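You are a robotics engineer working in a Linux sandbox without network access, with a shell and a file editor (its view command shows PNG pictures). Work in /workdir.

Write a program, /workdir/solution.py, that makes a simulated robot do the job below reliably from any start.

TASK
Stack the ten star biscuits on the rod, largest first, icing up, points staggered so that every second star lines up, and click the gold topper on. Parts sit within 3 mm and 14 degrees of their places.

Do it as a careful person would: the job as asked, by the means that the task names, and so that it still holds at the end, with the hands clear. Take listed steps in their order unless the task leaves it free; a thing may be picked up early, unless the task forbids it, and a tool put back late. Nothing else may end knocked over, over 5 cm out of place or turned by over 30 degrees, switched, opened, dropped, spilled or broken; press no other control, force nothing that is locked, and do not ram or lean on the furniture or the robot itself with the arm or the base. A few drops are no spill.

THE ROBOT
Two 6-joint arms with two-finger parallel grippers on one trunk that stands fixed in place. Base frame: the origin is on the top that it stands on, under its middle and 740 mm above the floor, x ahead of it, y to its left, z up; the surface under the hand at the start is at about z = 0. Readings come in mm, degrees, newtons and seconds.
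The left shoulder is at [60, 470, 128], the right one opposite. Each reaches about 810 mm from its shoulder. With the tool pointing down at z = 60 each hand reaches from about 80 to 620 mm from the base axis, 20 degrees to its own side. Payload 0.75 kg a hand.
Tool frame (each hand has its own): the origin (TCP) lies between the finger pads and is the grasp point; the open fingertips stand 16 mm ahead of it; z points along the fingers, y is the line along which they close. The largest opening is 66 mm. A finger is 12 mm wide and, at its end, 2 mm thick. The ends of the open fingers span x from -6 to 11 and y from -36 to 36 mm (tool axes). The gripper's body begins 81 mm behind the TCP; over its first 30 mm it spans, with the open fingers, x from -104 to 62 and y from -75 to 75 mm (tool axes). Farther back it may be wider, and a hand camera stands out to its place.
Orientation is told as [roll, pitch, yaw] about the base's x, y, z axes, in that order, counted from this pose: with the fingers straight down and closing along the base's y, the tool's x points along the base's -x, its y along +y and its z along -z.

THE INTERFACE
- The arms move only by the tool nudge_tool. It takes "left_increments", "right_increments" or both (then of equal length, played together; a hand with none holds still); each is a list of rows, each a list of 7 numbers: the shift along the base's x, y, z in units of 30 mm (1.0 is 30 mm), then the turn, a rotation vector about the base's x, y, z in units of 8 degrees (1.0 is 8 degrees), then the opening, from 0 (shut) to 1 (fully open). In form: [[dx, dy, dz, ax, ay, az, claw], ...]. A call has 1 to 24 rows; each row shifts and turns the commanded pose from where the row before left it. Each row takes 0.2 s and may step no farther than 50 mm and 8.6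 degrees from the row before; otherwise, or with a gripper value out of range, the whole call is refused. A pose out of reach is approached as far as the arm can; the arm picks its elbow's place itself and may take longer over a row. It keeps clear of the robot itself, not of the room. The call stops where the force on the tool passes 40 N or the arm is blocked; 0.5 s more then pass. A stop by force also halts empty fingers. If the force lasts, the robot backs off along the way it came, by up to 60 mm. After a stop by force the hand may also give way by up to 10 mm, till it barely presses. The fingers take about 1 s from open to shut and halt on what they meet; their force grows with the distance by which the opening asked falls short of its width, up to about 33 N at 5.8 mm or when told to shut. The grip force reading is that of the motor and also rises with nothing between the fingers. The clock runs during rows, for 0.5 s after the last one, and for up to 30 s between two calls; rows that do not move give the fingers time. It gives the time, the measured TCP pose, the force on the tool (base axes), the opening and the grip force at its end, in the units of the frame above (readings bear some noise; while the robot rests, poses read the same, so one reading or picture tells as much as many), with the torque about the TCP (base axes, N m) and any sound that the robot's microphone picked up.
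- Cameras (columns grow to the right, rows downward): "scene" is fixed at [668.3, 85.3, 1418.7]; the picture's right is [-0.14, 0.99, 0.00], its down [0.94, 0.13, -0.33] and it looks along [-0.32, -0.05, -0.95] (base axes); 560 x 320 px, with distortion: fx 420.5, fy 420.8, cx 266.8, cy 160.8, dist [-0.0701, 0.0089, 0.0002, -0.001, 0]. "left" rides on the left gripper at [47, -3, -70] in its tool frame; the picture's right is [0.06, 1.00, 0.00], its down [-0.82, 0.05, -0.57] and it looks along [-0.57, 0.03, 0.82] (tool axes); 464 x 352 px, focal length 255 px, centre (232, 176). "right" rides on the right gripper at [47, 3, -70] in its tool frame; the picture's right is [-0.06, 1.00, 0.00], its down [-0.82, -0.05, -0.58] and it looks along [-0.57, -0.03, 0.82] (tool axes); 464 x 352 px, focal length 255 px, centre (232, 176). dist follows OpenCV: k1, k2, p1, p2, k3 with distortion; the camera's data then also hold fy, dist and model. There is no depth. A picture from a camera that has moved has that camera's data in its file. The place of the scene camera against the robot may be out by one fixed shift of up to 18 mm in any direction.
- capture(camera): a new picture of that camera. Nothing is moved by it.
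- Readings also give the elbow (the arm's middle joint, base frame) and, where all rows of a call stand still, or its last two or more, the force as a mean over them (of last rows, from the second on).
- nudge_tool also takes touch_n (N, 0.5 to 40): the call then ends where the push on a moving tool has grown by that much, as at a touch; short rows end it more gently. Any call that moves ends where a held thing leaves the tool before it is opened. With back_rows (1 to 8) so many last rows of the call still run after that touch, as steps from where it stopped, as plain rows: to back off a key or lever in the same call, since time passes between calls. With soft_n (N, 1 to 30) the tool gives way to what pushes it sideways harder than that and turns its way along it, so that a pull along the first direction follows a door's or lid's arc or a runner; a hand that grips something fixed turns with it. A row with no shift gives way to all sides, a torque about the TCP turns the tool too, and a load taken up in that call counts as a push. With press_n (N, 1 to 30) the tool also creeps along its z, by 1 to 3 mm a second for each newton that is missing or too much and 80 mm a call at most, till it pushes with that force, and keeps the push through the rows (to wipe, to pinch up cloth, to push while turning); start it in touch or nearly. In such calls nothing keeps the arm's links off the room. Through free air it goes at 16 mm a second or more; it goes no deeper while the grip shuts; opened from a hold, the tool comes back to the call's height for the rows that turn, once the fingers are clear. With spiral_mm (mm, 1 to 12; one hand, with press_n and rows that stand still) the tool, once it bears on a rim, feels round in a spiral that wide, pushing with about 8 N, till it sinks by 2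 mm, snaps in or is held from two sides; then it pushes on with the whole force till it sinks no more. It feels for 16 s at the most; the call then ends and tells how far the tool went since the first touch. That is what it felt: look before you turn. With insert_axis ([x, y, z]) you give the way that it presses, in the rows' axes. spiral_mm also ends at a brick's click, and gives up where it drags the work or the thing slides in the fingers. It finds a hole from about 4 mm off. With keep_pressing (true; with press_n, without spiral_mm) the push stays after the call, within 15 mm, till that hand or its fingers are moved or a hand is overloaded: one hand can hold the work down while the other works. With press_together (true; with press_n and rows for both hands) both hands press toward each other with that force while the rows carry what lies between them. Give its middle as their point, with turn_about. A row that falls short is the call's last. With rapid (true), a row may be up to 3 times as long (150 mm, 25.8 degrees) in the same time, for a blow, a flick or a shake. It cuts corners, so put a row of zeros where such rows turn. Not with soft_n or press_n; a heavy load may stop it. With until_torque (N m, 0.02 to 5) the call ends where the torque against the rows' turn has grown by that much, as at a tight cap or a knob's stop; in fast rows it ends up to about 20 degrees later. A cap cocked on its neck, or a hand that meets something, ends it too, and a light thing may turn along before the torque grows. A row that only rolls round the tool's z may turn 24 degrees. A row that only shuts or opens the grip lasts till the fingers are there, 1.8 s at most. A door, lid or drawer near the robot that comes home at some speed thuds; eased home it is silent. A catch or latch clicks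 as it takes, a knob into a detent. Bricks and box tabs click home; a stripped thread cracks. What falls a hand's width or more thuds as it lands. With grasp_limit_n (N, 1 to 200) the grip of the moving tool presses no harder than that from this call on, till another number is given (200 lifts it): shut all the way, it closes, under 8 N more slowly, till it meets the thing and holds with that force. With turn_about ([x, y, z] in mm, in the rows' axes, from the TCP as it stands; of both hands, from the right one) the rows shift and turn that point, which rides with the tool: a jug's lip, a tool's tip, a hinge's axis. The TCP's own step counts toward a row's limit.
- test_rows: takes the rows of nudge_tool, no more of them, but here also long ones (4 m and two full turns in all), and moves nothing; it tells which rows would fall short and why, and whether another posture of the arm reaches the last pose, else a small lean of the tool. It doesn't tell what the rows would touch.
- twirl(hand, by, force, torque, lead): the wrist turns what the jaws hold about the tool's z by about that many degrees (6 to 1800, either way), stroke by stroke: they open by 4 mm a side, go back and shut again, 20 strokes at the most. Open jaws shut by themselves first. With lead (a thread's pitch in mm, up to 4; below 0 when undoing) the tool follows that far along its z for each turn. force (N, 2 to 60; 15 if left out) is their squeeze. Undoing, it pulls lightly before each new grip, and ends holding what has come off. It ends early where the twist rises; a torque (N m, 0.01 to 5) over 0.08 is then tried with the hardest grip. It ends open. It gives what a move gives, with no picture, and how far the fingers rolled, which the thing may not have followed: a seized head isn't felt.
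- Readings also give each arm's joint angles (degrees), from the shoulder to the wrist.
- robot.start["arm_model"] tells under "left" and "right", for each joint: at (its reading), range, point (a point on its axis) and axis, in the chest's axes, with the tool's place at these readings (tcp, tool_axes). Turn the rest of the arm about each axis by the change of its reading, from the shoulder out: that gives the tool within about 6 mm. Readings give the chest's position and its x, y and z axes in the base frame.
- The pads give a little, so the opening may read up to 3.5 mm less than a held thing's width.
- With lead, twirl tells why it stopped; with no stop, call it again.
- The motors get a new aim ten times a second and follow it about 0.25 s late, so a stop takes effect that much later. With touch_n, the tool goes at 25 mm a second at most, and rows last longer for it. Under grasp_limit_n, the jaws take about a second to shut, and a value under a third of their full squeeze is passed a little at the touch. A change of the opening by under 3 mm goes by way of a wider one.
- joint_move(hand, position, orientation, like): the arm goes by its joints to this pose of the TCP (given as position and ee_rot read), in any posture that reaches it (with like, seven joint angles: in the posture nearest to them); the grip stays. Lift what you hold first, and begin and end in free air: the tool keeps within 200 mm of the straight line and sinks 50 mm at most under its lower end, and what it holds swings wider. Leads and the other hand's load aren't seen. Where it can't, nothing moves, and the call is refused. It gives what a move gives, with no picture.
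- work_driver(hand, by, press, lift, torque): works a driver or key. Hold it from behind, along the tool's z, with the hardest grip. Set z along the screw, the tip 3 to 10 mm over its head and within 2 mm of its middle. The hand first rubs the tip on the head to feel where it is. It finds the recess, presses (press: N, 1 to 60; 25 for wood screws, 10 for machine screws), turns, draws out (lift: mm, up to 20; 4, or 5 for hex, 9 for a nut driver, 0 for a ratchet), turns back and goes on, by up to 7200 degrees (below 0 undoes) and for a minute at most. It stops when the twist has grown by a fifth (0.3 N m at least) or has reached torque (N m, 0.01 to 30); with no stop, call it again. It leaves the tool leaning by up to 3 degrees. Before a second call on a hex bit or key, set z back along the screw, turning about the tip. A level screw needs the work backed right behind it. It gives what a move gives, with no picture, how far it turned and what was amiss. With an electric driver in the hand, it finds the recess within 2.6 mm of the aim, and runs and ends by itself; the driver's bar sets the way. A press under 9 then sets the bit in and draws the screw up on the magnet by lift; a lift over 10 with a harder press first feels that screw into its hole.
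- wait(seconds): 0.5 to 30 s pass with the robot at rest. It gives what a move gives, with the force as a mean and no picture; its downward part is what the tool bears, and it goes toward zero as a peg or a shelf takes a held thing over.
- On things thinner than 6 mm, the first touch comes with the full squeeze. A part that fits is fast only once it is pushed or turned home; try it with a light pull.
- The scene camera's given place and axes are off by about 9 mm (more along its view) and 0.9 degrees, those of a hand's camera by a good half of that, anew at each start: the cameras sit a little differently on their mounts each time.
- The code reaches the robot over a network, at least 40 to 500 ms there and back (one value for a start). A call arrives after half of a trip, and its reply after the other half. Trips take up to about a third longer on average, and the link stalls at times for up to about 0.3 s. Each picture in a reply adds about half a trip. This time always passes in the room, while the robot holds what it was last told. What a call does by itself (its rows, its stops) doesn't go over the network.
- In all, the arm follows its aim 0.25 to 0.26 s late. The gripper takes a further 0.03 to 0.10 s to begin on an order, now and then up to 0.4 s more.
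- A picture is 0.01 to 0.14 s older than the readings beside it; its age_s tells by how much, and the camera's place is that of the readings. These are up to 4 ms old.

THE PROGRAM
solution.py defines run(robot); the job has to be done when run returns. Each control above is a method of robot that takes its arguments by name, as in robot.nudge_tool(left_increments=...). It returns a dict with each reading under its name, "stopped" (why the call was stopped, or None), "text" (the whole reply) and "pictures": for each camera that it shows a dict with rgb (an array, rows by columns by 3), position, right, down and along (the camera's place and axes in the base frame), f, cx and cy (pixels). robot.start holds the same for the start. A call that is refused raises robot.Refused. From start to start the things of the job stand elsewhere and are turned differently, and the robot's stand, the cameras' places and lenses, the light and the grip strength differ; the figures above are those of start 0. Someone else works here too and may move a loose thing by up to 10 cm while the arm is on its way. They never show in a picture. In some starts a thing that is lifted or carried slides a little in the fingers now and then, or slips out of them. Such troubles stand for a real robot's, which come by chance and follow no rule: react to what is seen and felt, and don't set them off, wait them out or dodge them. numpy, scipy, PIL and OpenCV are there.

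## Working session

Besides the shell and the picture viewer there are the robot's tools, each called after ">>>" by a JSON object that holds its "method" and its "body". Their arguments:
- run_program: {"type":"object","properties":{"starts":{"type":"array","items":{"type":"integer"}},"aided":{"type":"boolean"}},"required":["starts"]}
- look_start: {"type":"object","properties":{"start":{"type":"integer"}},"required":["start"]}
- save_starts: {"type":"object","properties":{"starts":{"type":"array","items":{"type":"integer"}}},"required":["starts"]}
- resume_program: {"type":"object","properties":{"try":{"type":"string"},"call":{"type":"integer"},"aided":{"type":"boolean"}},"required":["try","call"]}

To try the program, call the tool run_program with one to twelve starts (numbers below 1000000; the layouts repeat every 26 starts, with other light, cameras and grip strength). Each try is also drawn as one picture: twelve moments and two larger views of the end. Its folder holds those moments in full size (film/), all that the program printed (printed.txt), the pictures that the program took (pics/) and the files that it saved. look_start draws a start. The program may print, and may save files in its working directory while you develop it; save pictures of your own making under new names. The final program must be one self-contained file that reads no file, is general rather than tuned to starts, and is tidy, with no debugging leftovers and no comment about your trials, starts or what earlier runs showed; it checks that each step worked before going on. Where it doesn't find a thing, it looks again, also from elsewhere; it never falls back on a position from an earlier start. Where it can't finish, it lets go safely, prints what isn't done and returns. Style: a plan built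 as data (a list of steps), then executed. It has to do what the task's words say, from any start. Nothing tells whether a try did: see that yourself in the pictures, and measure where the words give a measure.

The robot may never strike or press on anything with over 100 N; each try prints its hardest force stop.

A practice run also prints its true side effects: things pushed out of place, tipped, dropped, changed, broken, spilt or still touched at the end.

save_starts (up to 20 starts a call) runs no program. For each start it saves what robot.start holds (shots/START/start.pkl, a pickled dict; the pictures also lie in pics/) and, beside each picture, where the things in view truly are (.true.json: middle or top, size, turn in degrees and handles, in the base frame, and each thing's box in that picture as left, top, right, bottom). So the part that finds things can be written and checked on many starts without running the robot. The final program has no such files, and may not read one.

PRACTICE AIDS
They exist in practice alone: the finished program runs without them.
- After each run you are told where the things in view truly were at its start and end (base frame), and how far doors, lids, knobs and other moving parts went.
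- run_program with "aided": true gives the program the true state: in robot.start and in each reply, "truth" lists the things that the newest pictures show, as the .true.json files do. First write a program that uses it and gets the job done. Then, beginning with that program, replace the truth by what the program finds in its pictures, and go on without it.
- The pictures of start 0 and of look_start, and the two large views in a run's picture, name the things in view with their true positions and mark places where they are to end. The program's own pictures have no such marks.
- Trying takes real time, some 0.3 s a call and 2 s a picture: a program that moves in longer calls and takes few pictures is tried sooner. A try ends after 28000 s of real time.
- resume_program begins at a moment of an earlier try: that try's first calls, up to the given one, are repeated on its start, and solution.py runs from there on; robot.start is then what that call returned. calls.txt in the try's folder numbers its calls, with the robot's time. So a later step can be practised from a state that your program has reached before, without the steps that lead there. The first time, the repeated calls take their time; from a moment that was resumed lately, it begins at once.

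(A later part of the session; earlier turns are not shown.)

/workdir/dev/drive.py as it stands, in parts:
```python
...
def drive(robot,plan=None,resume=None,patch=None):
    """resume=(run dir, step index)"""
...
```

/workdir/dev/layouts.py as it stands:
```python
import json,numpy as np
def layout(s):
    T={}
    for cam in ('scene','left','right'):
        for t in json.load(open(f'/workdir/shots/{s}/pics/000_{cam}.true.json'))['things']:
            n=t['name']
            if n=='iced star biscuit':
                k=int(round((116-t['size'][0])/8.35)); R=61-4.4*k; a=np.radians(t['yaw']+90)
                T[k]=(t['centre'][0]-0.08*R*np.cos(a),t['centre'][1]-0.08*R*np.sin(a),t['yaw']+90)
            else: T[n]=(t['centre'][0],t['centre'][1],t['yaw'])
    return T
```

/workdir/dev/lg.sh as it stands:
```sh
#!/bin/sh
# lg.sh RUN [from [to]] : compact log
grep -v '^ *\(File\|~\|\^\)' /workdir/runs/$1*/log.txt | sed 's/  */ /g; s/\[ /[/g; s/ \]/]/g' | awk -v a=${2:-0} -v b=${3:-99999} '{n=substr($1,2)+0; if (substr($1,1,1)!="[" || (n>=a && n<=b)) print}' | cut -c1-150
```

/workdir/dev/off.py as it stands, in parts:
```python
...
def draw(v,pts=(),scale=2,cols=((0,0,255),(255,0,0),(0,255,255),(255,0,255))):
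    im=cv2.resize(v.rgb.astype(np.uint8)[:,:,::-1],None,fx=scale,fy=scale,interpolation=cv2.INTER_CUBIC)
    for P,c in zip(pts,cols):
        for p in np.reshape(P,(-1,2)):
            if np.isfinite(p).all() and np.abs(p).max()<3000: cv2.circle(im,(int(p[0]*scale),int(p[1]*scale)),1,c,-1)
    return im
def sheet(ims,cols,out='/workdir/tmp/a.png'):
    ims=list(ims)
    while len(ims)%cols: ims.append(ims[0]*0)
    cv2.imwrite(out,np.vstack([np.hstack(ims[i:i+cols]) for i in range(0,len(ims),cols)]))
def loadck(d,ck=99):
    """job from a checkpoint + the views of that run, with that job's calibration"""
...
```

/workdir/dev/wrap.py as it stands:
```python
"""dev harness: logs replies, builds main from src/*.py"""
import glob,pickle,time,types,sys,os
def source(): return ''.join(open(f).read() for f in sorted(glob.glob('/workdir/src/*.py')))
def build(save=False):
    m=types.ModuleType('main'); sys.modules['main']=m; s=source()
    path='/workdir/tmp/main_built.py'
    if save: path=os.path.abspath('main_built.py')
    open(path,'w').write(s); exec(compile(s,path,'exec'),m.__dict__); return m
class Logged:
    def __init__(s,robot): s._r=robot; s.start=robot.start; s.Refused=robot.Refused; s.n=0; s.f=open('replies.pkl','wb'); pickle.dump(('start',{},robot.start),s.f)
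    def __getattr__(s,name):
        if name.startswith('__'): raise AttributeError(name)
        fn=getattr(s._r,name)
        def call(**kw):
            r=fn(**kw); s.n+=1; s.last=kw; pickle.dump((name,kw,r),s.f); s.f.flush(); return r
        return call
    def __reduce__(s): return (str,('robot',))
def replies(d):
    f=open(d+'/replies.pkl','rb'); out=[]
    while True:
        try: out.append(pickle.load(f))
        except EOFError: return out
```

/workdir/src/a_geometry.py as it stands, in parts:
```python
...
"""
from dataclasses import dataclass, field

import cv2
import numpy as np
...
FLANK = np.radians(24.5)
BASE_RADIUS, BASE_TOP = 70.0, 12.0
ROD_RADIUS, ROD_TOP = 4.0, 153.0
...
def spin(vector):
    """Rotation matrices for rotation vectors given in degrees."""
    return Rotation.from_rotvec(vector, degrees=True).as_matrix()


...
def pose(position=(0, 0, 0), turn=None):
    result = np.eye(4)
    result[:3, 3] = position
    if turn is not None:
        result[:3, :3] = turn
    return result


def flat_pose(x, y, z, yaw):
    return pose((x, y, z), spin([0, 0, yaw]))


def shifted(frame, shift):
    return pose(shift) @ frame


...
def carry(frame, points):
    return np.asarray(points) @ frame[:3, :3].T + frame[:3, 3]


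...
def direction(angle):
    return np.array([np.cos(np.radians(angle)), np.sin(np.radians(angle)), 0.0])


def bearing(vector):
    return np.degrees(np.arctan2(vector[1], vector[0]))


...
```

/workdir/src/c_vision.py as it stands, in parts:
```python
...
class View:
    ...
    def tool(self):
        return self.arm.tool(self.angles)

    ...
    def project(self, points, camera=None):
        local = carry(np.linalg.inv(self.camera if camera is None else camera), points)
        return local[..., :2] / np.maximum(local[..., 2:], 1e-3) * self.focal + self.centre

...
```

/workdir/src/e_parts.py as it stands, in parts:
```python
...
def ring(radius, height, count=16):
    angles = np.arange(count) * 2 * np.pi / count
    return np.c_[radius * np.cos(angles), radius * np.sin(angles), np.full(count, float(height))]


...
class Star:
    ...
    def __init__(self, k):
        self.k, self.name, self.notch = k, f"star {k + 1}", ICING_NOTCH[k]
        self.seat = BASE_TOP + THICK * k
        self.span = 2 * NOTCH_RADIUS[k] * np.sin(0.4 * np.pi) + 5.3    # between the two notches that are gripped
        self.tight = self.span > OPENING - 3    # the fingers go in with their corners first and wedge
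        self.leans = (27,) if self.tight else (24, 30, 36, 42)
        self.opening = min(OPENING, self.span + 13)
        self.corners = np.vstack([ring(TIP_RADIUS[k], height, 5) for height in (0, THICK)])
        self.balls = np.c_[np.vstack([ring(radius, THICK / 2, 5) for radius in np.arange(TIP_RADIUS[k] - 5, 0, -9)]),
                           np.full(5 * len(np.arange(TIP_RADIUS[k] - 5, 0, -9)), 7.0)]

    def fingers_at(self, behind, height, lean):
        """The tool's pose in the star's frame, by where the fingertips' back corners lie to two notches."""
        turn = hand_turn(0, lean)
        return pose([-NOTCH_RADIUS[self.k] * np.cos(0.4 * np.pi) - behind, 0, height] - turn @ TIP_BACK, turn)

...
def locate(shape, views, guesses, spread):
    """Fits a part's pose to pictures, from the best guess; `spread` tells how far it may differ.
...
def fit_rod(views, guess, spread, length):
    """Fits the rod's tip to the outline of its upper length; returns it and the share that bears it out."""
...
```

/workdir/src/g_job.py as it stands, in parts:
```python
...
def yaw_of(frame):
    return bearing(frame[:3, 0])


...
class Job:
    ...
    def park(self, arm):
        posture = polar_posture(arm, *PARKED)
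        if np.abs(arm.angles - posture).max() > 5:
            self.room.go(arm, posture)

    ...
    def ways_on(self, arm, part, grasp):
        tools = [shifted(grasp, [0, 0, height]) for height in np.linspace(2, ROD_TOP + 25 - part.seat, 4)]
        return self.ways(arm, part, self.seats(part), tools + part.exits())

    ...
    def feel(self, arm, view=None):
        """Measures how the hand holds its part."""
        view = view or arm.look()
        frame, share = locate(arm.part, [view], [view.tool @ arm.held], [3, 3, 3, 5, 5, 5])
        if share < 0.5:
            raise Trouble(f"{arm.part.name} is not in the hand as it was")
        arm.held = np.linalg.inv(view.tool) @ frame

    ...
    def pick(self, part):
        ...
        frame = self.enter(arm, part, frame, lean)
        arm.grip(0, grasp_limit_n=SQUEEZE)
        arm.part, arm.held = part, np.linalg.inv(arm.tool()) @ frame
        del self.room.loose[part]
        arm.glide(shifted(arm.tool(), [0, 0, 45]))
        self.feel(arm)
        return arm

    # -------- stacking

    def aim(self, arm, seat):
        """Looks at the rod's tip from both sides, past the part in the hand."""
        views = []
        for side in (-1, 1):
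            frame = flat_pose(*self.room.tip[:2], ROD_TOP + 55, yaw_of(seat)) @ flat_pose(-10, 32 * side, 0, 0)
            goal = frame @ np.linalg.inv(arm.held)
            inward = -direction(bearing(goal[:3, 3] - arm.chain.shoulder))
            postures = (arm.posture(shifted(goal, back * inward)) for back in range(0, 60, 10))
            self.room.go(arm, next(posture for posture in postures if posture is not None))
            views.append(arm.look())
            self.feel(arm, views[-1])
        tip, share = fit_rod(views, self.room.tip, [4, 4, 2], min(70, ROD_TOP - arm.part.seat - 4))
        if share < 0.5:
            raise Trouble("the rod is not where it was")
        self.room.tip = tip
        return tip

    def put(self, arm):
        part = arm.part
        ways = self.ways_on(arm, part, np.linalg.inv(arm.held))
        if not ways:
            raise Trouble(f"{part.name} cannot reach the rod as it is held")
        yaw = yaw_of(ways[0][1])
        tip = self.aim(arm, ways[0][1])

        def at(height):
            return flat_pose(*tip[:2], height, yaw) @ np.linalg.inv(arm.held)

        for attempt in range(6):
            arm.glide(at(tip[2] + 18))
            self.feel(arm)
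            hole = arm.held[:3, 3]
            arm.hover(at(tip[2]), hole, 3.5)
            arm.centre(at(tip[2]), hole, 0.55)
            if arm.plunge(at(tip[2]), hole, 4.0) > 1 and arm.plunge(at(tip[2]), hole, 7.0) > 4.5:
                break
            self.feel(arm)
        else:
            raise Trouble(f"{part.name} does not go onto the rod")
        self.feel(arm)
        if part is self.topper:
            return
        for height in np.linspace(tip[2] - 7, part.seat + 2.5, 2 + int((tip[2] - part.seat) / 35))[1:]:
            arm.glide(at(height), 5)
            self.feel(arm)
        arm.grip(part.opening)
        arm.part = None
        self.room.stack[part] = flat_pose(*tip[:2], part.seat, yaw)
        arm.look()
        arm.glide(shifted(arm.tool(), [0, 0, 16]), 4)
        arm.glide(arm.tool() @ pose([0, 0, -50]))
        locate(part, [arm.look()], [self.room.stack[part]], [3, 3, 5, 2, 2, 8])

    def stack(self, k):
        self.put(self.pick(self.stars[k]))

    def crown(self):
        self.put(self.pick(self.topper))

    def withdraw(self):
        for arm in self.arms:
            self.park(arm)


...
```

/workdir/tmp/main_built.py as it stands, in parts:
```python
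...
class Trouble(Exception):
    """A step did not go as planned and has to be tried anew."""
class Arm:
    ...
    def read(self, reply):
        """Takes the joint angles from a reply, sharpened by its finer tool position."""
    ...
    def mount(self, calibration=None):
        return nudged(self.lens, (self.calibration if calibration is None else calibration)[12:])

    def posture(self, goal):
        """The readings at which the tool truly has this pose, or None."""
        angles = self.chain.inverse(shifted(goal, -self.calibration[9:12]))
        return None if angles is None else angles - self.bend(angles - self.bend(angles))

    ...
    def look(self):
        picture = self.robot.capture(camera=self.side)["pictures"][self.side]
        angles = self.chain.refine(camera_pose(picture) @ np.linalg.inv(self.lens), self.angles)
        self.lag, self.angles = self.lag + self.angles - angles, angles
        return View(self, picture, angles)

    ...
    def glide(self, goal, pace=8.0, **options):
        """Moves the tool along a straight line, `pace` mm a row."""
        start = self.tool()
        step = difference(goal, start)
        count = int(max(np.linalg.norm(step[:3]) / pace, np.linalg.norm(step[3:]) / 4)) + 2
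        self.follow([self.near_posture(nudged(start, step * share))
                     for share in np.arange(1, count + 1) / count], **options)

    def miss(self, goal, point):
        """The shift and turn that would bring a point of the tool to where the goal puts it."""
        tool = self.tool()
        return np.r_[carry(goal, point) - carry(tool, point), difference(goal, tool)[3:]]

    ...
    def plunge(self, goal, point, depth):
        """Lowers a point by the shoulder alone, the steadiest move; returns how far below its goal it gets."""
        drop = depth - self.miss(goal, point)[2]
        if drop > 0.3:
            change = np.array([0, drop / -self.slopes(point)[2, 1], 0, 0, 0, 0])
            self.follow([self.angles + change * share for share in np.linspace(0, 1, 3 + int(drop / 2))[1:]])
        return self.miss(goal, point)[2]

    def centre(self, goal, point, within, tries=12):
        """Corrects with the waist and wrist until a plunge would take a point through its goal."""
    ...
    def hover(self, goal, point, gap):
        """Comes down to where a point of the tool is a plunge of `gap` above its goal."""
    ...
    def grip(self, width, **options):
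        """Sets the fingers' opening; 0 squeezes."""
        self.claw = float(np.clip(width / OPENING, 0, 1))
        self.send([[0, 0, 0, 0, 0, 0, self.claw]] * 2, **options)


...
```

```bash
cd /workdir
python - <<'E'
s=open('src/g_job.py').read()
a=s.index('    # -------- stacking')
s=s[:a]+'''    # -------- stacking

    def on_rod(self, arm, yaw, height):
        """The tool's pose that holds its part level on the rod's axis."""
        return flat_pose(*self.room.tip[:2], height, yaw) @ np.linalg.inv(arm.held)

    def aim(self, arm, yaw):
        """Looks at the rod's tip from both sides, past the part in the hand."""
        views = []
        for side in (-1, 1):
            goal = shifted(self.on_rod(arm, yaw, ROD_TOP + 55), spin([0, 0, yaw]) @ [-10, 32 * side, 0])
            inward = -direction(bearing(goal[:3, 3] - arm.chain.shoulder))
            postures = (arm.posture(shifted(goal, back * inward)) for back in range(0, 100, 10))
            self.room.go(arm, next((posture for posture in postures if posture is not None), None))
            views.append(arm.look())
            self.feel(arm, views[-1])
        tip, share = fit_rod(views, self.room.tip, [4, 4, 2], min(70, ROD_TOP - arm.part.seat - 4))
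        if share < 0.5:
            raise Trouble("the rod is not where it was")
        self.room.tip = tip

    def thread(self, arm, yaw):
        """Feels the part's hole onto the rod's tip, always at the likeliest spot not yet tried."""
        spots = np.stack(np.meshgrid(*[np.arange(-7, 7.1, 0.25)] * 2, [0.0]), -1)[:, :, 0]
        odds = (1 + (spots[..., 0] / 3) ** 2 + (spots[..., 1] / 2) ** 2) ** -3
        turn, top = spin([0, 0, yaw]), self.room.tip[2]
        for _ in range(14):
            arm.glide(self.on_rod(arm, yaw, top + 17))
            self.feel(arm)
            spot = spots.reshape(-1, 3)[ndimage.gaussian_filter(odds, 4).argmax()]
            goal, hole = shifted(self.on_rod(arm, yaw, top), turn @ spot), arm.held[:3, 3]
            arm.hover(goal, hole, 4.0)
            arm.centre(goal, hole, 0.7)
            if arm.plunge(goal, hole, 4.0) > 1 and arm.plunge(goal, hole, 8.0) > 5:
                return
            landed = spot - turn.T @ arm.miss(goal, hole)[:3] * [1, 1, 0]
            odds *= 1 - 0.9 * np.exp(-(np.linalg.norm(spots - landed, axis=2) / 1.9) ** 4)
        raise Trouble(f"{arm.part.name} does not go onto the rod")

    def lower(self, arm, yaw):
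        """Guides a threaded star down the rod until it rests on the stack."""
        seat = arm.part.seat + self.room.tip[2] - ROD_TOP
        height = (arm.tool() @ arm.held)[2, 3]
        for height in np.linspace(height, seat + 4, 2 + int(max(0, height - seat) / 45))[1:]:
            self.feel(arm)
            arm.glide(self.on_rod(arm, yaw, height), 5)
        self.feel(arm)
        if arm.plunge(self.on_rod(arm, yaw, seat), arm.held[:3, 3], 0.5) < -5:
            raise Trouble(f"{arm.part.name} sticks on the rod")

    def unwedge(self, arm, star, frame):
        """Leans the open hand back until its fingers come out of a tight star."""
        for lean in (47, 52, 57):
            arm.glide(frame @ star.fingers_at(6.0, 5.8, lean), 1.5)
            arm.glide(frame @ star.fingers_at(2.5, 9, lean), 1.5)
            arm.glide(frame @ star.fingers_at(3.0, 19, lean), 3)
            found, share = locate(star, [arm.look()], [shifted(frame, [0, 0, up]) for up in range(0, 16, 3)],
                                  [3, 3, 3, 5, 5, 5])
            if share > 0.5 and found[2, 3] < frame[2, 3] + 5:
                return
        raise Trouble(f"{star.name} sticks in the open fingers")

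    def let_go(self, arm):
        """Opens the fingers and draws them clear; returns where the part was left."""
        part, frame = arm.part, arm.tool() @ arm.held
        arm.grip(part.opening)
        if part.tight:
            self.unwedge(arm, part, flat_pose(*frame[:3, 3], yaw_of(frame)))
        arm.part = None
        arm.glide(shifted(arm.tool(), [0, 0, 16]), 4)
        arm.glide(arm.tool() @ pose([0, 0, -45]))
        return frame

    def put(self, arm):
        part = arm.part
        ways = self.ways_on(arm, part, np.linalg.inv(arm.held))
        if not ways:
            raise Trouble(f"{part.name} cannot reach the rod as it is held")
        yaw = yaw_of(ways[0][1])
        self.aim(arm, yaw)
        self.thread(arm, yaw)
        self.lower(arm, yaw)
        self.room.stack[part] = frame = self.let_go(arm)
        self.room.stack[part], _ = locate(part, [arm.look()], [frame], [3, 3, 5, 2, 2, 8])

    def stack(self, k):
        self.put(self.pick(self.stars[k]))

    def crown(self):
        self.put(self.pick(self.topper))

    def withdraw(self):
        for arm in self.arms:
            self.park(arm)


PLAN = [("survey",), *[("stack", k) for k in range(STARS)], ("crown",), ("withdraw",)]


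def run(robot):
    job = Job(robot)
    for step, *arguments in PLAN:
        getattr(job, step)(*arguments)
'''
open('src/g_job.py','w').write(s)
E
cat > solution.py <<'E'
import sys; sys.path.insert(0,'/workdir/dev')
import drive
def run(robot): drive.drive(robot,lambda m:m.PLAN[:11],('010_start1',1))
E
```

```text
(no output)
```

>>> {"method": "resume_program", "body": {"try": "010_start1", "call": 52}}

```text
start 1: the program ran to its end; ended at 151 s after 35 calls; force stops 0; side effects: st star0 is still touched; picture: runs/028_start1/film.png
truly, at the start (base frame, mm): biscuit tree stand middle [263.0, 5.0, 77.0], turned 15.0 degrees; iced star biscuit middle [304.0, -345.0, 6.0], turned 157.0 degrees; iced star biscuit middle [212.0, 190.0, 6.0], turned -32.0 degrees; iced star biscuit middle [488.0, 380.0, 6.0], turned 16.0 degrees; iced star biscuit middle [490.0, -117.0, 6.0], turned 128.0 degrees; iced star biscuit middle [289.0, 383.0, 6.0], turned -109.0 degrees; iced star biscuit middle [101.0, -31.0, 6.0], turned 10.0 degrees; iced star biscuit middle [447.0, 87.0, 6.0], turned 127.0 degrees; iced star biscuit middle [170.0, -178.0, 6.0], turned 68.0 degrees; iced star biscuit middle [430.0, 272.0, 6.0], turned -100.0 degrees; iced star biscuit middle [344.0, 244.0, 6.0], turned 4.0 degrees; star topper middle [-30.0, 93.0, 23.0], turned -89.0 degrees
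truly, at the end (base frame, mm): biscuit tree stand middle [263.0, 5.0, 77.0], turned 15.0 degrees; iced star biscuit middle [267.0, 1.0, 28.0], turned -132.0 degrees; iced star biscuit middle [212.0, 190.0, 6.0], turned -32.0 degrees; iced star biscuit middle [488.0, 380.0, 6.0], turned 16.0 degrees; iced star biscuit middle [490.0, -117.0, 6.0], turned 128.0 degrees; iced star biscuit middle [289.0, 383.0, 6.0], turned -109.0 degrees; iced star biscuit middle [447.0, 87.0, 6.0], turned 127.0 degrees; iced star biscuit middle [170.0, -178.0, 6.0], turned 68.0 degrees; iced star biscuit middle [430.0, 272.0, 6.0], turned -100.0 degrees; iced star biscuit middle [344.0, 244.0, 6.0], turned 4.0 degrees; star topper middle [-30.0, 93.0, 23.0], turned -89.0 degrees
failed at stack [0] Trouble('star 1 sticks on the rod')
```

```bash
cd /workdir && dev/lg.sh 028 70 175 | sed 's/in hand.*//' | head -110
```

```text
[70] locate star 1 [271.8 -29. 198.2 -0.8 0.9 29.8] 0.92 
[72] locate star 1 [238.1 24. 206.7 -0.5 -0.1 30.4] 0.94 
[72] rod [262.8 0.92 147.75] share 0.76 2
[73] glide z=189.0 err [-1.1 0.6 2.7 0.3 -0.2 -0.2] F [3.8 16.9 2.4]
[74] locate star 1 [261.8 0.8 167.1 0.3 -0.1 29.8] 0.94 
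[75] glide z=179.0 err [-0.5 -2. -1.7 0.1 -0.3 -0.5] F [-0.4 2.4 4.5]
[76] plunge -4.0 err [-1. -2.4 3.2 0.1 -0.2 -0.5] F [-3. -9. -0.9]
[77] centre err [-0.6 -0.3 3. 0.5 -0.1 -0.3] q [75. 16. 84. -20. 62. 50.]
[78] plunge 4.0 err [-0.1 0.1 -7.2 0. 0.3 -0.4] F [-0.2 1.7 4.7]
[79] plunge 8.0 err [-0.2 -0.4 -9.7 -0.2 0.4 -0.4] F [-0.3 2.3 5.2]
[80] locate star 1 [262.8 0.2 138.1 -0.3 0.1 29.6] 0.91 
[81] glide z=119.8 err [-0.8 -0.2 -1.2 -0. 0.3 0.] F [1.1 5.5 6.6]
[82] locate star 1 [262.4 0.3 94.5 0.4 -0.6 30.1] 0.96 
[83] glide z=77.4 err [-0.3 -0.6 0.7 -0.1 -0.6 0.1] F [0. 5.2 6.4]
[84] locate star 1 [263.5 0.3 54.2 0.8 -1.8 30.] 0.91 
[85] glide z=34.9 err [0.2 -0.5 9.8 0.3 -0.7 0.1] F [-2.6 -1.8 19.6]
[86] locate star 1 [263.1 0.1 20.6 0. -0.1 30.] 0.95 
[87] plunge 0.5 err [0.4 -0.4 13.3 -0.1 -0.1 -0.1] F [-7.2 -18.9 23.7]
[87] TROUBLE star 1 sticks on the rod
Traceback (most recent call last):
main.Trouble: star 1 sticks on the rod
```

```bash
cd /workdir && sed -i 's/BASE_RADIUS, BASE_TOP = 70.0, 12.0/BASE_RADIUS, BASE_TOP = 70.0, 22.0/' src/a_geometry.py && cat > tmp/r1.py <<'E'
import sys; sys.path.insert(0,'/workdir/dev')
from off import *
job,V=loadck('028_start1'); tip=job.room.tip; print(tip)
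ims=[]
for n in (70,72,74,86):
    v=V[n]; c=v.camera; away=m.direction(m.bearing(tip-c[:3,3])); aside=np.cross([0,0,1],away)
    P=np.array([tip+s*4*aside-[0,0,d] for s in(-1,1) for d in range(0,121,10)]); P=np.vstack([P,m.ring(4,0)+tip,m.ring(70,22,40)+tip*[1,1,0]])
    ims.append(draw(v,[v.project(P)],scale=1.6)); print(n,c[:3,3])
sheet(ims,2)
E
python tmp/r1.py
```

```text
[262.8    0.92 147.75]
70 [189.32 -68.94 258.26]
72 [154.96 -17.03 264.99]
74 [178.24 -40.3  224.91]
86 [181.4  -40.53  80.72]
```

View /workdir/tmp/a.png

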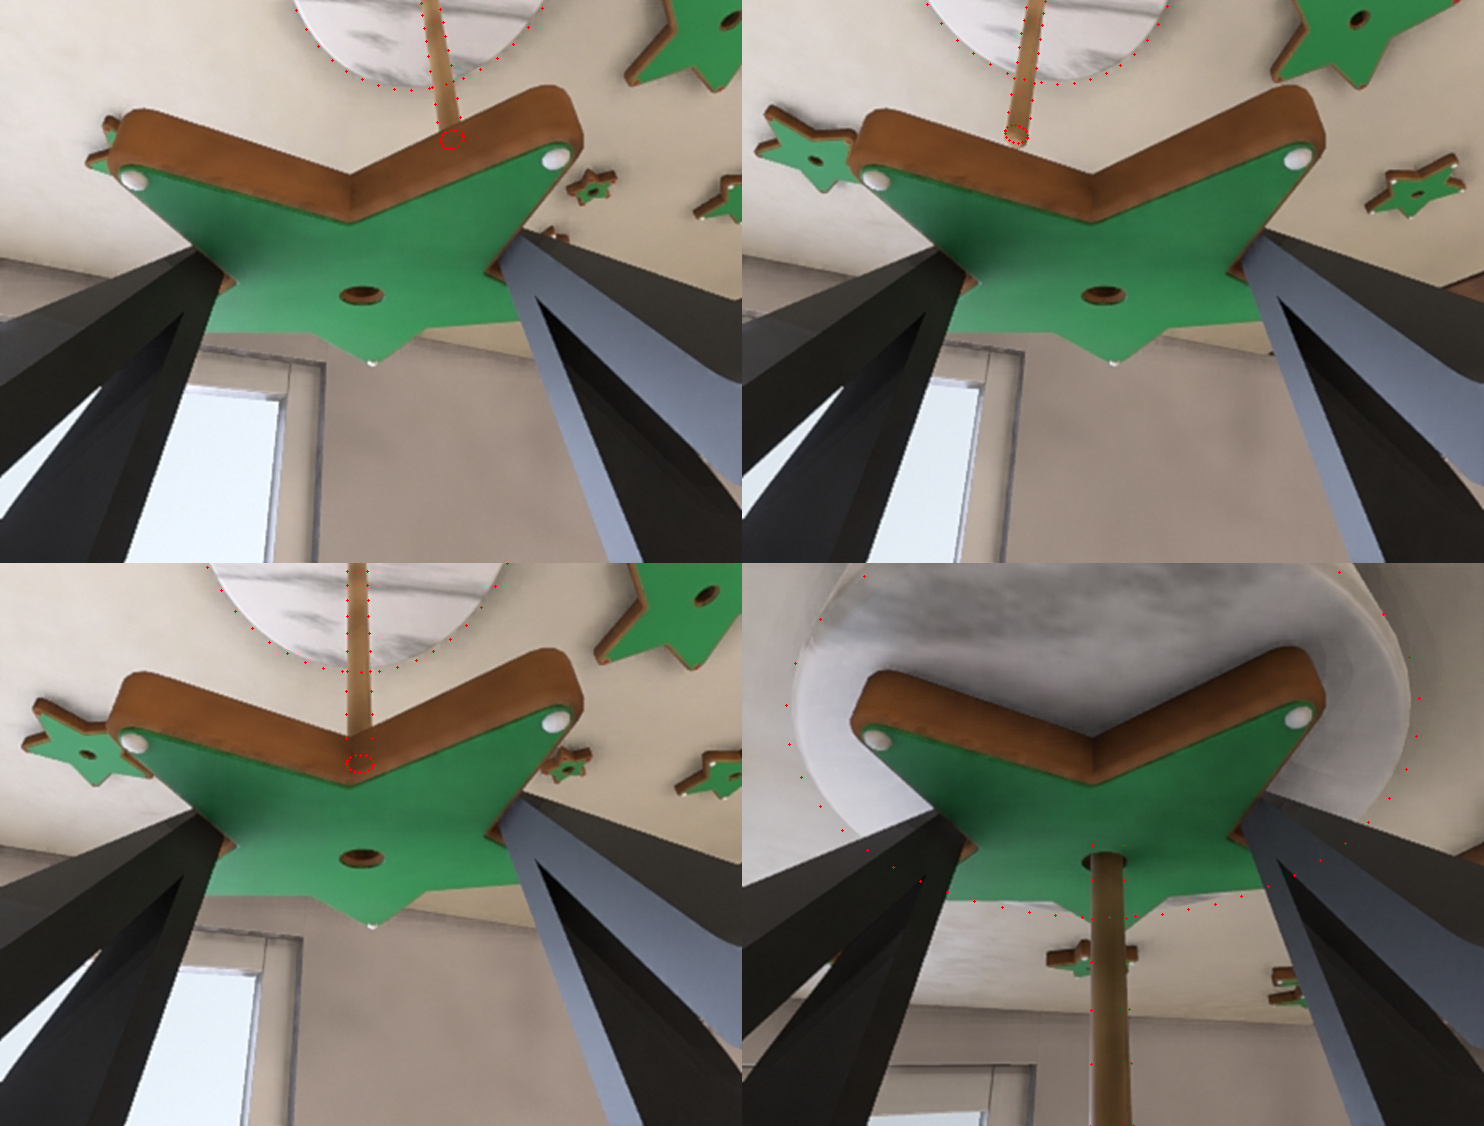

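```bash
cd /workdir && python - <<'E'
def sub(f,a,b):
    s=open(f).read(); assert a in s,(f,a); open(f,'w').write(s.replace(a,b))
s=open('src/g_job.py').read()
a=s.index('    def aim(self'); b=s.index('        tip, share = fit_rod(views')
s=s[:a]+'''    def viewpoint(self, arm, yaw, side):
        """A posture to one side of the rod from which its tip shows past the part in the hand."""
        lens = np.linalg.inv(arm.mount())
        corners = carry(lens @ arm.held, arm.part.corners)
        cover = ConvexHull(corners[:, :2] / corners[:, 2:]).equations
        options = product(range(45, 100, 10), range(-40, 31, 10), range(0, 31, 10))
        for height, ahead, inward in sorted(options, key=lambda o: o[0] + abs(o[1] + 5) + 2 * o[2]):
            goal = shifted(self.on_rod(arm, yaw, ROD_TOP + height), spin([0, 0, yaw]) @ [ahead, 32 * side, 0])
            goal = shifted(goal, -inward * direction(bearing(goal[:3, 3] - arm.chain.shoulder)))
            tip = carry(lens @ np.linalg.inv(goal), self.room.tip)
            if (cover @ (tip / tip[2])).max() > 0.08 and tip[1] / tip[2] > -0.55:
                posture = arm.posture(goal)
                if posture is not None:
                    return posture
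        raise Trouble(f"the {arm.side} camera gets no view of the rod")

    def aim(self, arm, yaw):
        """Looks at the rod's tip from both sides."""
        views = []
        for side in (-1, 1):
            self.room.go(arm, self.viewpoint(arm, yaw, side))
            views.append(arm.look())
            self.feel(arm, views[-1])
'''+s[b:]
open('src/g_job.py','w').write(s)
sub('src/a_geometry.py','from dataclasses import dataclass, field\n','from dataclasses import dataclass\nfrom itertools import product\n')
E
```

```text
(no output)
```

>>> {"method": "resume_program", "body": {"try": "010_start1", "call": 52}}

```text
start 1: the program ran to its end; ended at 121 s after 18 calls; force stops 0; side effects: st star0 is still touched; picture: runs/029_start1/film.png
truly, at the start (base frame, mm): biscuit tree stand middle [263.0, 5.0, 77.0], turned 15.0 degrees; iced star biscuit middle [304.0, -345.0, 6.0], turned 157.0 degrees; iced star biscuit middle [212.0, 190.0, 6.0], turned -32.0 degrees; iced star biscuit middle [488.0, 380.0, 6.0], turned 16.0 degrees; iced star biscuit middle [490.0, -117.0, 6.0], turned 128.0 degrees; iced star biscuit middle [289.0, 383.0, 6.0], turned -109.0 degrees; iced star biscuit middle [101.0, -31.0, 6.0], turned 10.0 degrees; iced star biscuit middle [447.0, 87.0, 6.0], turned 127.0 degrees; iced star biscuit middle [170.0, -178.0, 6.0], turned 68.0 degrees; iced star biscuit middle [430.0, 272.0, 6.0], turned -100.0 degrees; iced star biscuit middle [344.0, 244.0, 6.0], turned 4.0 degrees; star topper middle [-30.0, 93.0, 23.0], turned -89.0 degrees
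truly, at the end (base frame, mm): biscuit tree stand middle [263.0, 5.0, 77.0], turned 15.0 degrees; iced star biscuit middle [299.0, -340.0, 49.0], turned 156.0 degrees; iced star biscuit middle [212.0, 190.0, 6.0], turned -32.0 degrees; iced star biscuit middle [488.0, 380.0, 6.0], turned 16.0 degrees; iced star biscuit middle [490.0, -117.0, 6.0], turned 128.0 degrees; iced star biscuit middle [289.0, 383.0, 6.0], turned -109.0 degrees; iced star biscuit middle [101.0, -31.0, 6.0], turned 10.0 degrees; iced star biscuit middle [447.0, 87.0, 6.0], turned 127.0 degrees; iced star biscuit middle [170.0, -178.0, 6.0], turned 68.0 degrees; iced star biscuit middle [430.0, 272.0, 6.0], turned -100.0 degrees; iced star biscuit middle [344.0, 244.0, 6.0], turned 4.0 degrees; star topper middle [-30.0, 93.0, 23.0], turned -89.0 degrees
failed at stack [0] Trouble('the right camera gets no view of the rod')
```

```bash
cd /workdir && dev/lg.sh 029 70 135 | sed 's/in hand.*//' | head -110
```

```text
[70] locate star 1 [298.8 -338.9 43. 0.4 -0.1 -42.4] 1.00 
[70] TROUBLE the right camera gets no view of the rod
Traceback (most recent call last):
main.Trouble: the right camera gets no view of the rod
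```

```bash
cd /workdir && python - <<'E'
def sub(f,a,b):
    s=open(f).read(); assert a in s,(f,a); open(f,'w').write(s.replace(a,b))
sub('src/g_job.py','''        corners = carry(lens @ arm.held, arm.part.corners)
        cover = ConvexHull(corners[:, :2] / corners[:, 2:]).equations
''','''        pieces = [carry(lens @ arm.held, piece) for piece in arm.part.pieces]
        covers = [ConvexHull(piece[:, :2] / piece[:, 2:]).equations for piece in pieces]
''')
sub('src/g_job.py','''if (cover @ (tip / tip[2])).max() > 0.08 and tip[1] / tip[2] > -0.55:''','''if tip[1] / tip[2] > -0.56 and all((cover @ (tip / tip[2])).max() > 0.07 for cover in covers):''')
sub('src/g_job.py','product(range(45, 100, 10), range(-40, 31, 10), range(0, 31, 10))','product(range(45, 120, 5), range(-40, 31, 5), range(0, 41, 10))')
sub('src/e_parts.py','''        self.corners = np.vstack([ring(TIP_RADIUS[k], height, 5) for height in (0, THICK)])
''','''        kite = [(0, 0), (NOTCH_RADIUS[k], -36), (TIP_RADIUS[k], -2), (TIP_RADIUS[k], 2), (NOTCH_RADIUS[k], 36)]
        self.pieces = [np.array([reach * direction(angle + turn) + [0, 0, height]
                                 for reach, turn in kite for height in (0, THICK)]) for angle in range(0, 360, 72)]
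        self.corners = np.vstack(self.pieces)
''')
E
```

```text
(no output)
```

>>> {"method": "resume_program", "body": {"try": "010_start1", "call": 52}}

```text
start 1: the program ran to its end; ended at 263 s after 100 calls; force stops 0; side effects: st foot is still touched; st star1 is still touched; picture: runs/030_start1/film.png
truly, at the start (base frame, mm): biscuit tree stand middle [263.0, 5.0, 77.0], turned 15.0 degrees; iced star biscuit middle [304.0, -345.0, 6.0], turned 157.0 degrees; iced star biscuit middle [212.0, 190.0, 6.0], turned -32.0 degrees; iced star biscuit middle [488.0, 380.0, 6.0], turned 16.0 degrees; iced star biscuit middle [490.0, -117.0, 6.0], turned 128.0 degrees; iced star biscuit middle [289.0, 383.0, 6.0], turned -109.0 degrees; iced star biscuit middle [101.0, -31.0, 6.0], turned 10.0 degrees; iced star biscuit middle [447.0, 87.0, 6.0], turned 127.0 degrees; iced star biscuit middle [170.0, -178.0, 6.0], turned 68.0 degrees; iced star biscuit middle [430.0, 272.0, 6.0], turned -100.0 degrees; iced star biscuit middle [344.0, 244.0, 6.0], turned 4.0 degrees; star topper middle [-30.0, 93.0, 23.0], turned -89.0 degrees
truly, at the end (base frame, mm): biscuit tree stand middle [263.0, 5.0, 77.0], turned 15.0 degrees; iced star biscuit middle [267.0, 1.0, 28.0], turned -130.0 degrees; iced star biscuit middle [265.0, 8.0, 54.0], turned -22.0 degrees; iced star biscuit middle [488.0, 380.0, 6.0], turned 16.0 degrees; iced star biscuit middle [490.0, -117.0, 6.0], turned 128.0 degrees; iced star biscuit middle [289.0, 383.0, 6.0], turned -109.0 degrees; iced star biscuit middle [101.0, -31.0, 6.0], turned 10.0 degrees; iced star biscuit middle [447.0, 87.0, 6.0], turned 127.0 degrees; iced star biscuit middle [170.0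, -178.0, 6.0], turned 68.0 degrees; iced star biscuit middle [430.0, 272.0, 6.0], turned -100.0 degrees; iced star biscuit middle [344.0, 244.0, 6.0], turned 4.0 degrees; star topper middle [-30.0, 93.0, 23.0], turned -89.0 degrees
failed at stack [1] Trouble('star 2 sticks on the rod')
```

```bash
cd /workdir && dev/lg.sh 030 70 135 | sed 's/in hand.*//' | head -110
```

```text
[70] locate star 1 [302.6 -338.5 -0.3 0.3 -0.3 -43.3] 0.98 
[71] grip 0.0 -> 65.4 31.5
[72] glide z=69.6 err [-3.2 0.8 -3.8 0. 0.5 -0.3] F [0.6 -0.2 -9.6]
[73] locate star 1 [300.7 -335.6 42.4 0.5 -0.2 -43.6] 0.98 
[75] locate star 1 [295.7 -13.3 188.2 -1. 1. 30.] 0.94 
[77] locate star 1 [259.6 35. 193.8 -0.2 0. 29.9] 0.94 
[77] rod [262.91 1.04 151.38] share 1.00 2
[78] glide z=192.9 err [0.2 1.3 5.4 0.3 -0.4 0.] F [3.1 17.6 3.]
[79] locate star 1 [262.8 1.7 173.8 0.4 -0.2 29.9] 0.94 
[80] glide z=183.0 err [0.3 -1.9 -2.1 -0.1 -0.1 -0.4] F [1.1 2. 4.6]
[81] centre err [-0.7 -0.4 3.9 0.1 -0.1 -0.1] q [76. 15. 83. -21. 63. 50.]
[82] plunge 4.0 err [-1.2 -0.6 -2.6 -0.4 0.4 -0.1] F [-1.7 -4.6 3.6]
[83] plunge 8.0 err [-0.7 -0.5 -11.4 -1.1 0.9 -0.] F [-0.2 -2.7 2.5]
[84] locate star 1 [263.1 0.3 140.7 -0.3 -1.8 30.1] 0.94 
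[85] glide z=125.9 err [-0.9 -0.4 -0.9 -0.1 -0.1 0.1] F [0.9 4.9 6.2]
[86] locate star 1 [262.3 0.2 100.5 0.2 -0.4 30.] 0.95 
[87] glide z=87.3 err [-1. -0.2 -1.5 -0.2 0.1 -0.2] F [0.8 4.2 5.1]
[88] locate star 1 [262.4 0.2 61.5 -0.1 -0.3 29.8] 0.89 
[89] glide z=48.7 err [-0.9 -0.1 -0.2 0.5 -0.1 -0.2] F [0.3 4.4 5.7]
[90] locate star 1 [262.3 0.4 23.9 0.5 -0.1 29.8] 0.95 
[91] plunge 0.5 err [-1. -0.2 1. 0.1 -0.1 0.2] F [-2.5 -6.4 1.7]
[92] grip 66.0 -> 66.1 0.2
[93] glide z=45.3 err [0.5 -0.3 1.5 0.4 0.2 -0.2] F [2.6 4.1 6.1]
[94] glide z=48.5 err [-2.2 -0.5 -1.5 -0.2 0. 0.] F [-2.6 -10.9 3.9]
[95] glide z=58.5 err [1.2 -0.5 -1.1 -0.5 -0.2 0.1] F [0. 0.2 -9.1]
[96] locate star 1 [263.7 0.4 21.4 0. -0.1 31.5] 0.89 
[97] glide z=73.9 err [1.1 -0.1 0.1 -0. 0.1 0.] F [0.5 0.2 -8.9]
[98] glide z=104.7 err [2.2 -0.7 4.4 0.3 -0.6 -0.2] F [2.2 14.2 -4.5]
[99] locate star 1 [263.5 0.4 20.9 0. 0.1 31.6] 0.96 
[99] === step 2 stack [1]
[99] choose star 2 left [210.64 182.65 0. 0. 0. -86.43] lean 24
[102] locate star 2 [208. 182. 0.9 -0.2 0.3 -86.4] 1.00 
[103] glide z=45.2 err [-0.4 -0.7 1.5 -0. -0. -0.4] F [1.9 0.2 6.2]
[104] locate star 2 [208.1 182.2 1.2 -0.2 0.3 -86.4] 1.00 
[105] glide z=37.9 err [-1.7 -0.5 -2. 0.1 0.1 -0.2] F [1.6 -0.6 5.7]
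[106] locate star 2 [208.5 182.3 1.2 -0.2 0.3 -86.4] 1.00 
[110] centre err [1.8 0.7 4.7 0.5 -0.2 0.2] q [54. -5. 140. 27. 29. -59.]
[111] plunge 3.0 err [-0.4 -0.4 -2. -0.1 0.8 0.4] F [0.4 -0.6 5.9]
[112] glide z=23.8 err [-1.9 -0.8 -2. -0.2 0.5 0.] F [1. -1.8 6.1]
[112] plunge 0.0 err [-1.9 -0.8 -0.4 -0.2 0.5 0.] F [1. -1.8 6.1]
[113] grip 0.0 -> 61.5 32.8
[114] glide z=66.5 err [0.3 -0.9 1.2 -0.2 -0.3 -0.1] F [-0.6 -0.4 -9.3]
[115] locate star 2 [206.2 181.3 48. -0.8 0.5 -86.1] 1.00 
[117] locate star 2 [238. -29.8 186.3 1.7 0.2 -76.2] 0.96 
[119] locate star 2 [299.5 -11.5 196.8 0.1 0.2 -76.5] 0.96 
[119] rod [261.34 -0.47 153.63] share 0.91 2
[120] glide z=191.9 err [-0.3 -0.6 2.6 -0.2 -0.2 0.1] F [8.5 -14.4 2.9]
[121] locate star 2 [259.6 -1.6 174.2 -0.2 0.1 -76.3] 0.98 
[122] glide z=181.8 err [-0.8 0. -5.1 -0.1 0.3 0.2] F [0.2 -2.6 4.7]
[124] centre err [0.6 -0.1 2. 0.2 -0.2 0.1] q [65. 13. 86. 2. 60. -15.]
[125] plunge 4.0 err [1.3 0.3 -0.7 0.3 -0. 0.2] F [-2. 8.4 4.3]
[126] glide z=191.8 err [1.9 -0.4 -2.5 0.1 -0.2 0.1] F [0.1 -1.7 -6.9]
[127] locate star 2 [260.6 -3.7 169.4 -0.3 -0.2 -76.3] 0.98 
[128] glide z=181.8 err [-0.3 0.2 2.9 -0.1 -0.5 0.] F [6.6 -14. 2.3]
[129] plunge -4.0 err [-1. 0. 2.4 -0.3 0.4 -0.] F [0.1 0.9 3.2]
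[130] centre err [-0.6 -0.3 2.2 -0.4 0.2 0.] q [65. 13. 86. 3. 61. -16.]
[131] plunge 4.0 err [0.4 0.6 -2.6 -0.5 0.6 0.1] F [-3.9 8.6 -0.2]
[132] plunge 8.0 err [0.2 1.1 -4.5 -0.4 0.9 0.1] F [-4.4 10.5 4.3]
[133] glide z=191.8 err [0.2 0.3 -2.2 -0.2 0.3 0.] F [0.1 -0.7 -7.6]
[134] locate star 2 [260.7 -3. 173.3 -8.8 -1.8 -76.6] 0.98 
[135] glide z=180.5 err [0.4 -0.5 -3.4 -0.2 0.3 0.1] F [-5.4 13.1 -5.3]
[135] centre err [-0.2 -0.6 3.6 -0.2 0.3 0.1] q [66. 19. 75. -0. 75. -13.]
Traceback (most recent call last):
main.Trouble: star 2 sticks on the rod
```

```bash
cd /workdir && dev/lg.sh 030 113 160 | head -70
```

```text
[113] grip 0.0 -> 61.5 32.8
[114] glide z=66.5 err [0.3 -0.9 1.2 -0.2 -0.3 -0.1] F [-0.6 -0.4 -9.3]
[115] locate star 2 [206.2 181.3 48. -0.8 0.5 -86.1] 1.00 in hand [16.5 0.1 -20.9 -0.3 -0.7 0.5] w 61.5
[117] locate star 2 [238. -29.8 186.3 1.7 0.2 -76.2] 0.96 in hand [16.5 0.1 -21. -0.4 -0.6 0.4] w 61.5
[119] locate star 2 [299.5 -11.5 196.8 0.1 0.2 -76.5] 0.96 in hand [16.6 0.1 -21.1 -0.3 -0.6 0.4] w 61.5
[119] rod [261.34 -0.47 153.63] share 0.91 2
[120] glide z=191.9 err [-0.3 -0.6 2.6 -0.2 -0.2 0.1] F [8.5 -14.4 2.9]
[121] locate star 2 [259.6 -1.6 174.2 -0.2 0.1 -76.3] 0.98 in hand [16.5 0.1 -21. -0.4 -0.6 0.4] w 61.2
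[122] glide z=181.8 err [-0.8 0. -5.1 -0.1 0.3 0.2] F [0.2 -2.6 4.7]
[124] centre err [0.6 -0.1 2. 0.2 -0.2 0.1] q [65. 13. 86. 2. 60. -15.]
[125] plunge 4.0 err [1.3 0.3 -0.7 0.3 -0. 0.2] F [-2. 8.4 4.3]
[126] glide z=191.8 err [1.9 -0.4 -2.5 0.1 -0.2 0.1] F [0.1 -1.7 -6.9]
[127] locate star 2 [260.6 -3.7 169.4 -0.3 -0.2 -76.3] 0.98 in hand [16.5 0.1 -21. -0.3 -0.7 0.4] w 61.0
[128] glide z=181.8 err [-0.3 0.2 2.9 -0.1 -0.5 0.] F [6.6 -14. 2.3]
[129] plunge -4.0 err [-1. 0. 2.4 -0.3 0.4 -0.] F [0.1 0.9 3.2]
[130] centre err [-0.6 -0.3 2.2 -0.4 0.2 0.] q [65. 13. 86. 3. 61. -16.]
[131] plunge 4.0 err [0.4 0.6 -2.6 -0.5 0.6 0.1] F [-3.9 8.6 -0.2]
[132] plunge 8.0 err [0.2 1.1 -4.5 -0.4 0.9 0.1] F [-4.4 10.5 4.3]
[133] glide z=191.8 err [0.2 0.3 -2.2 -0.2 0.3 0.] F [0.1 -0.7 -7.6]
[134] locate star 2 [260.7 -3. 173.3 -8.8 -1.8 -76.6] 0.98 in hand [17.3 -0. -17.1 -0.4 -9.9 0.2] w 60.9
[135] glide z=180.5 err [0.4 -0.5 -3.4 -0.2 0.3 0.1] F [-5.4 13.1 -5.3]
[135] centre err [-0.2 -0.6 3.6 -0.2 0.3 0.1] q [66. 19. 75. -0. 75. -13.]
[136] plunge 4.0 err [-0.1 -0. -1.4 -0.1 0.9 0.1] F [0.3 0.2 5.2]
[137] plunge 8.0 err [-0.3 2.2 -3.4 -0. 1.1 0.3] F [1. 0.1 9.]
[138] glide z=190.5 err [0.5 -0.5 -3. 0. 0.1 -0.2] F [1.2 -0.8 -7.8]
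[139] locate star 2 [260.3 -3.5 170.4 -1.6 -0.5 -76.6] 1.00 in hand [17.5 -0. -16.5 -0.3 -11.7 0.2] w 60.8
[140] glide z=180.3 err [-0.7 0.3 -4.2 -0.1 0.6 0.1] F [0.3 1.1 1.]
[142] centre err [-0.4 -0.2 2.1 -0.2 0.4 0.2] q [66. 20. 73. -1. 77. -12.]
[143] plunge 4.0 err [-0.2 0.5 -1.5 -0.1 0.7 0.2] F [0.3 4. 5.]
[144] plunge 8.0 err [-1. 2. -11.6 -0.2 1.9 0.4] F [1.6 -0.9 5.5]
[145] locate star 2 [261. -0.6 144.5 -3.6 -0.8 -76.] 1.00 in hand [17.2 0. -14.3 -0.3 -17.2 0.1] w 60.6
[146] glide z=126.3 err [-1.9 0.6 -7.6 -0.3 0.7 0.1] F [-1.8 7.2 0.2]
[147] locate star 2 [260.5 -0.2 100.1 0.7 0.4 -76.3] 0.93 in hand [17.1 0. -14.3 -0.2 -17.2 0.1] w 60.6
[148] glide z=91.8 err [-2.9 0.9 -0.7 -0. 0.5 -0.1] F [1.5 -1.7 5.6]
[149] locate star 2 [260.6 0.6 72.4 0.5 0.1 -76.5] 0.93 in hand [17.1 0. -14.3 -0.2 -17.2 0.1] w 60.6
[150] glide z=57.3 err [-1.4 0.5 9.1 0.3 -0.7 -0.1] F [1.7 -4.1 20.8]
[151] locate star 2 [260.4 -0.9 48.1 -0.6 -0.4 -76.7] 0.93 in hand [17. -0.1 -14.4 -0.2 -17.1 -0.1] w 60.6
[152] plunge 0.5 err [-1.3 0.7 13.1 0.4 -0.7 -0.3] F [-9.8 23.4 20.5]
[152] TROUBLE star 2 sticks on the rod
Traceback (most recent call last):
main.Trouble: star 2 sticks on the rod
```

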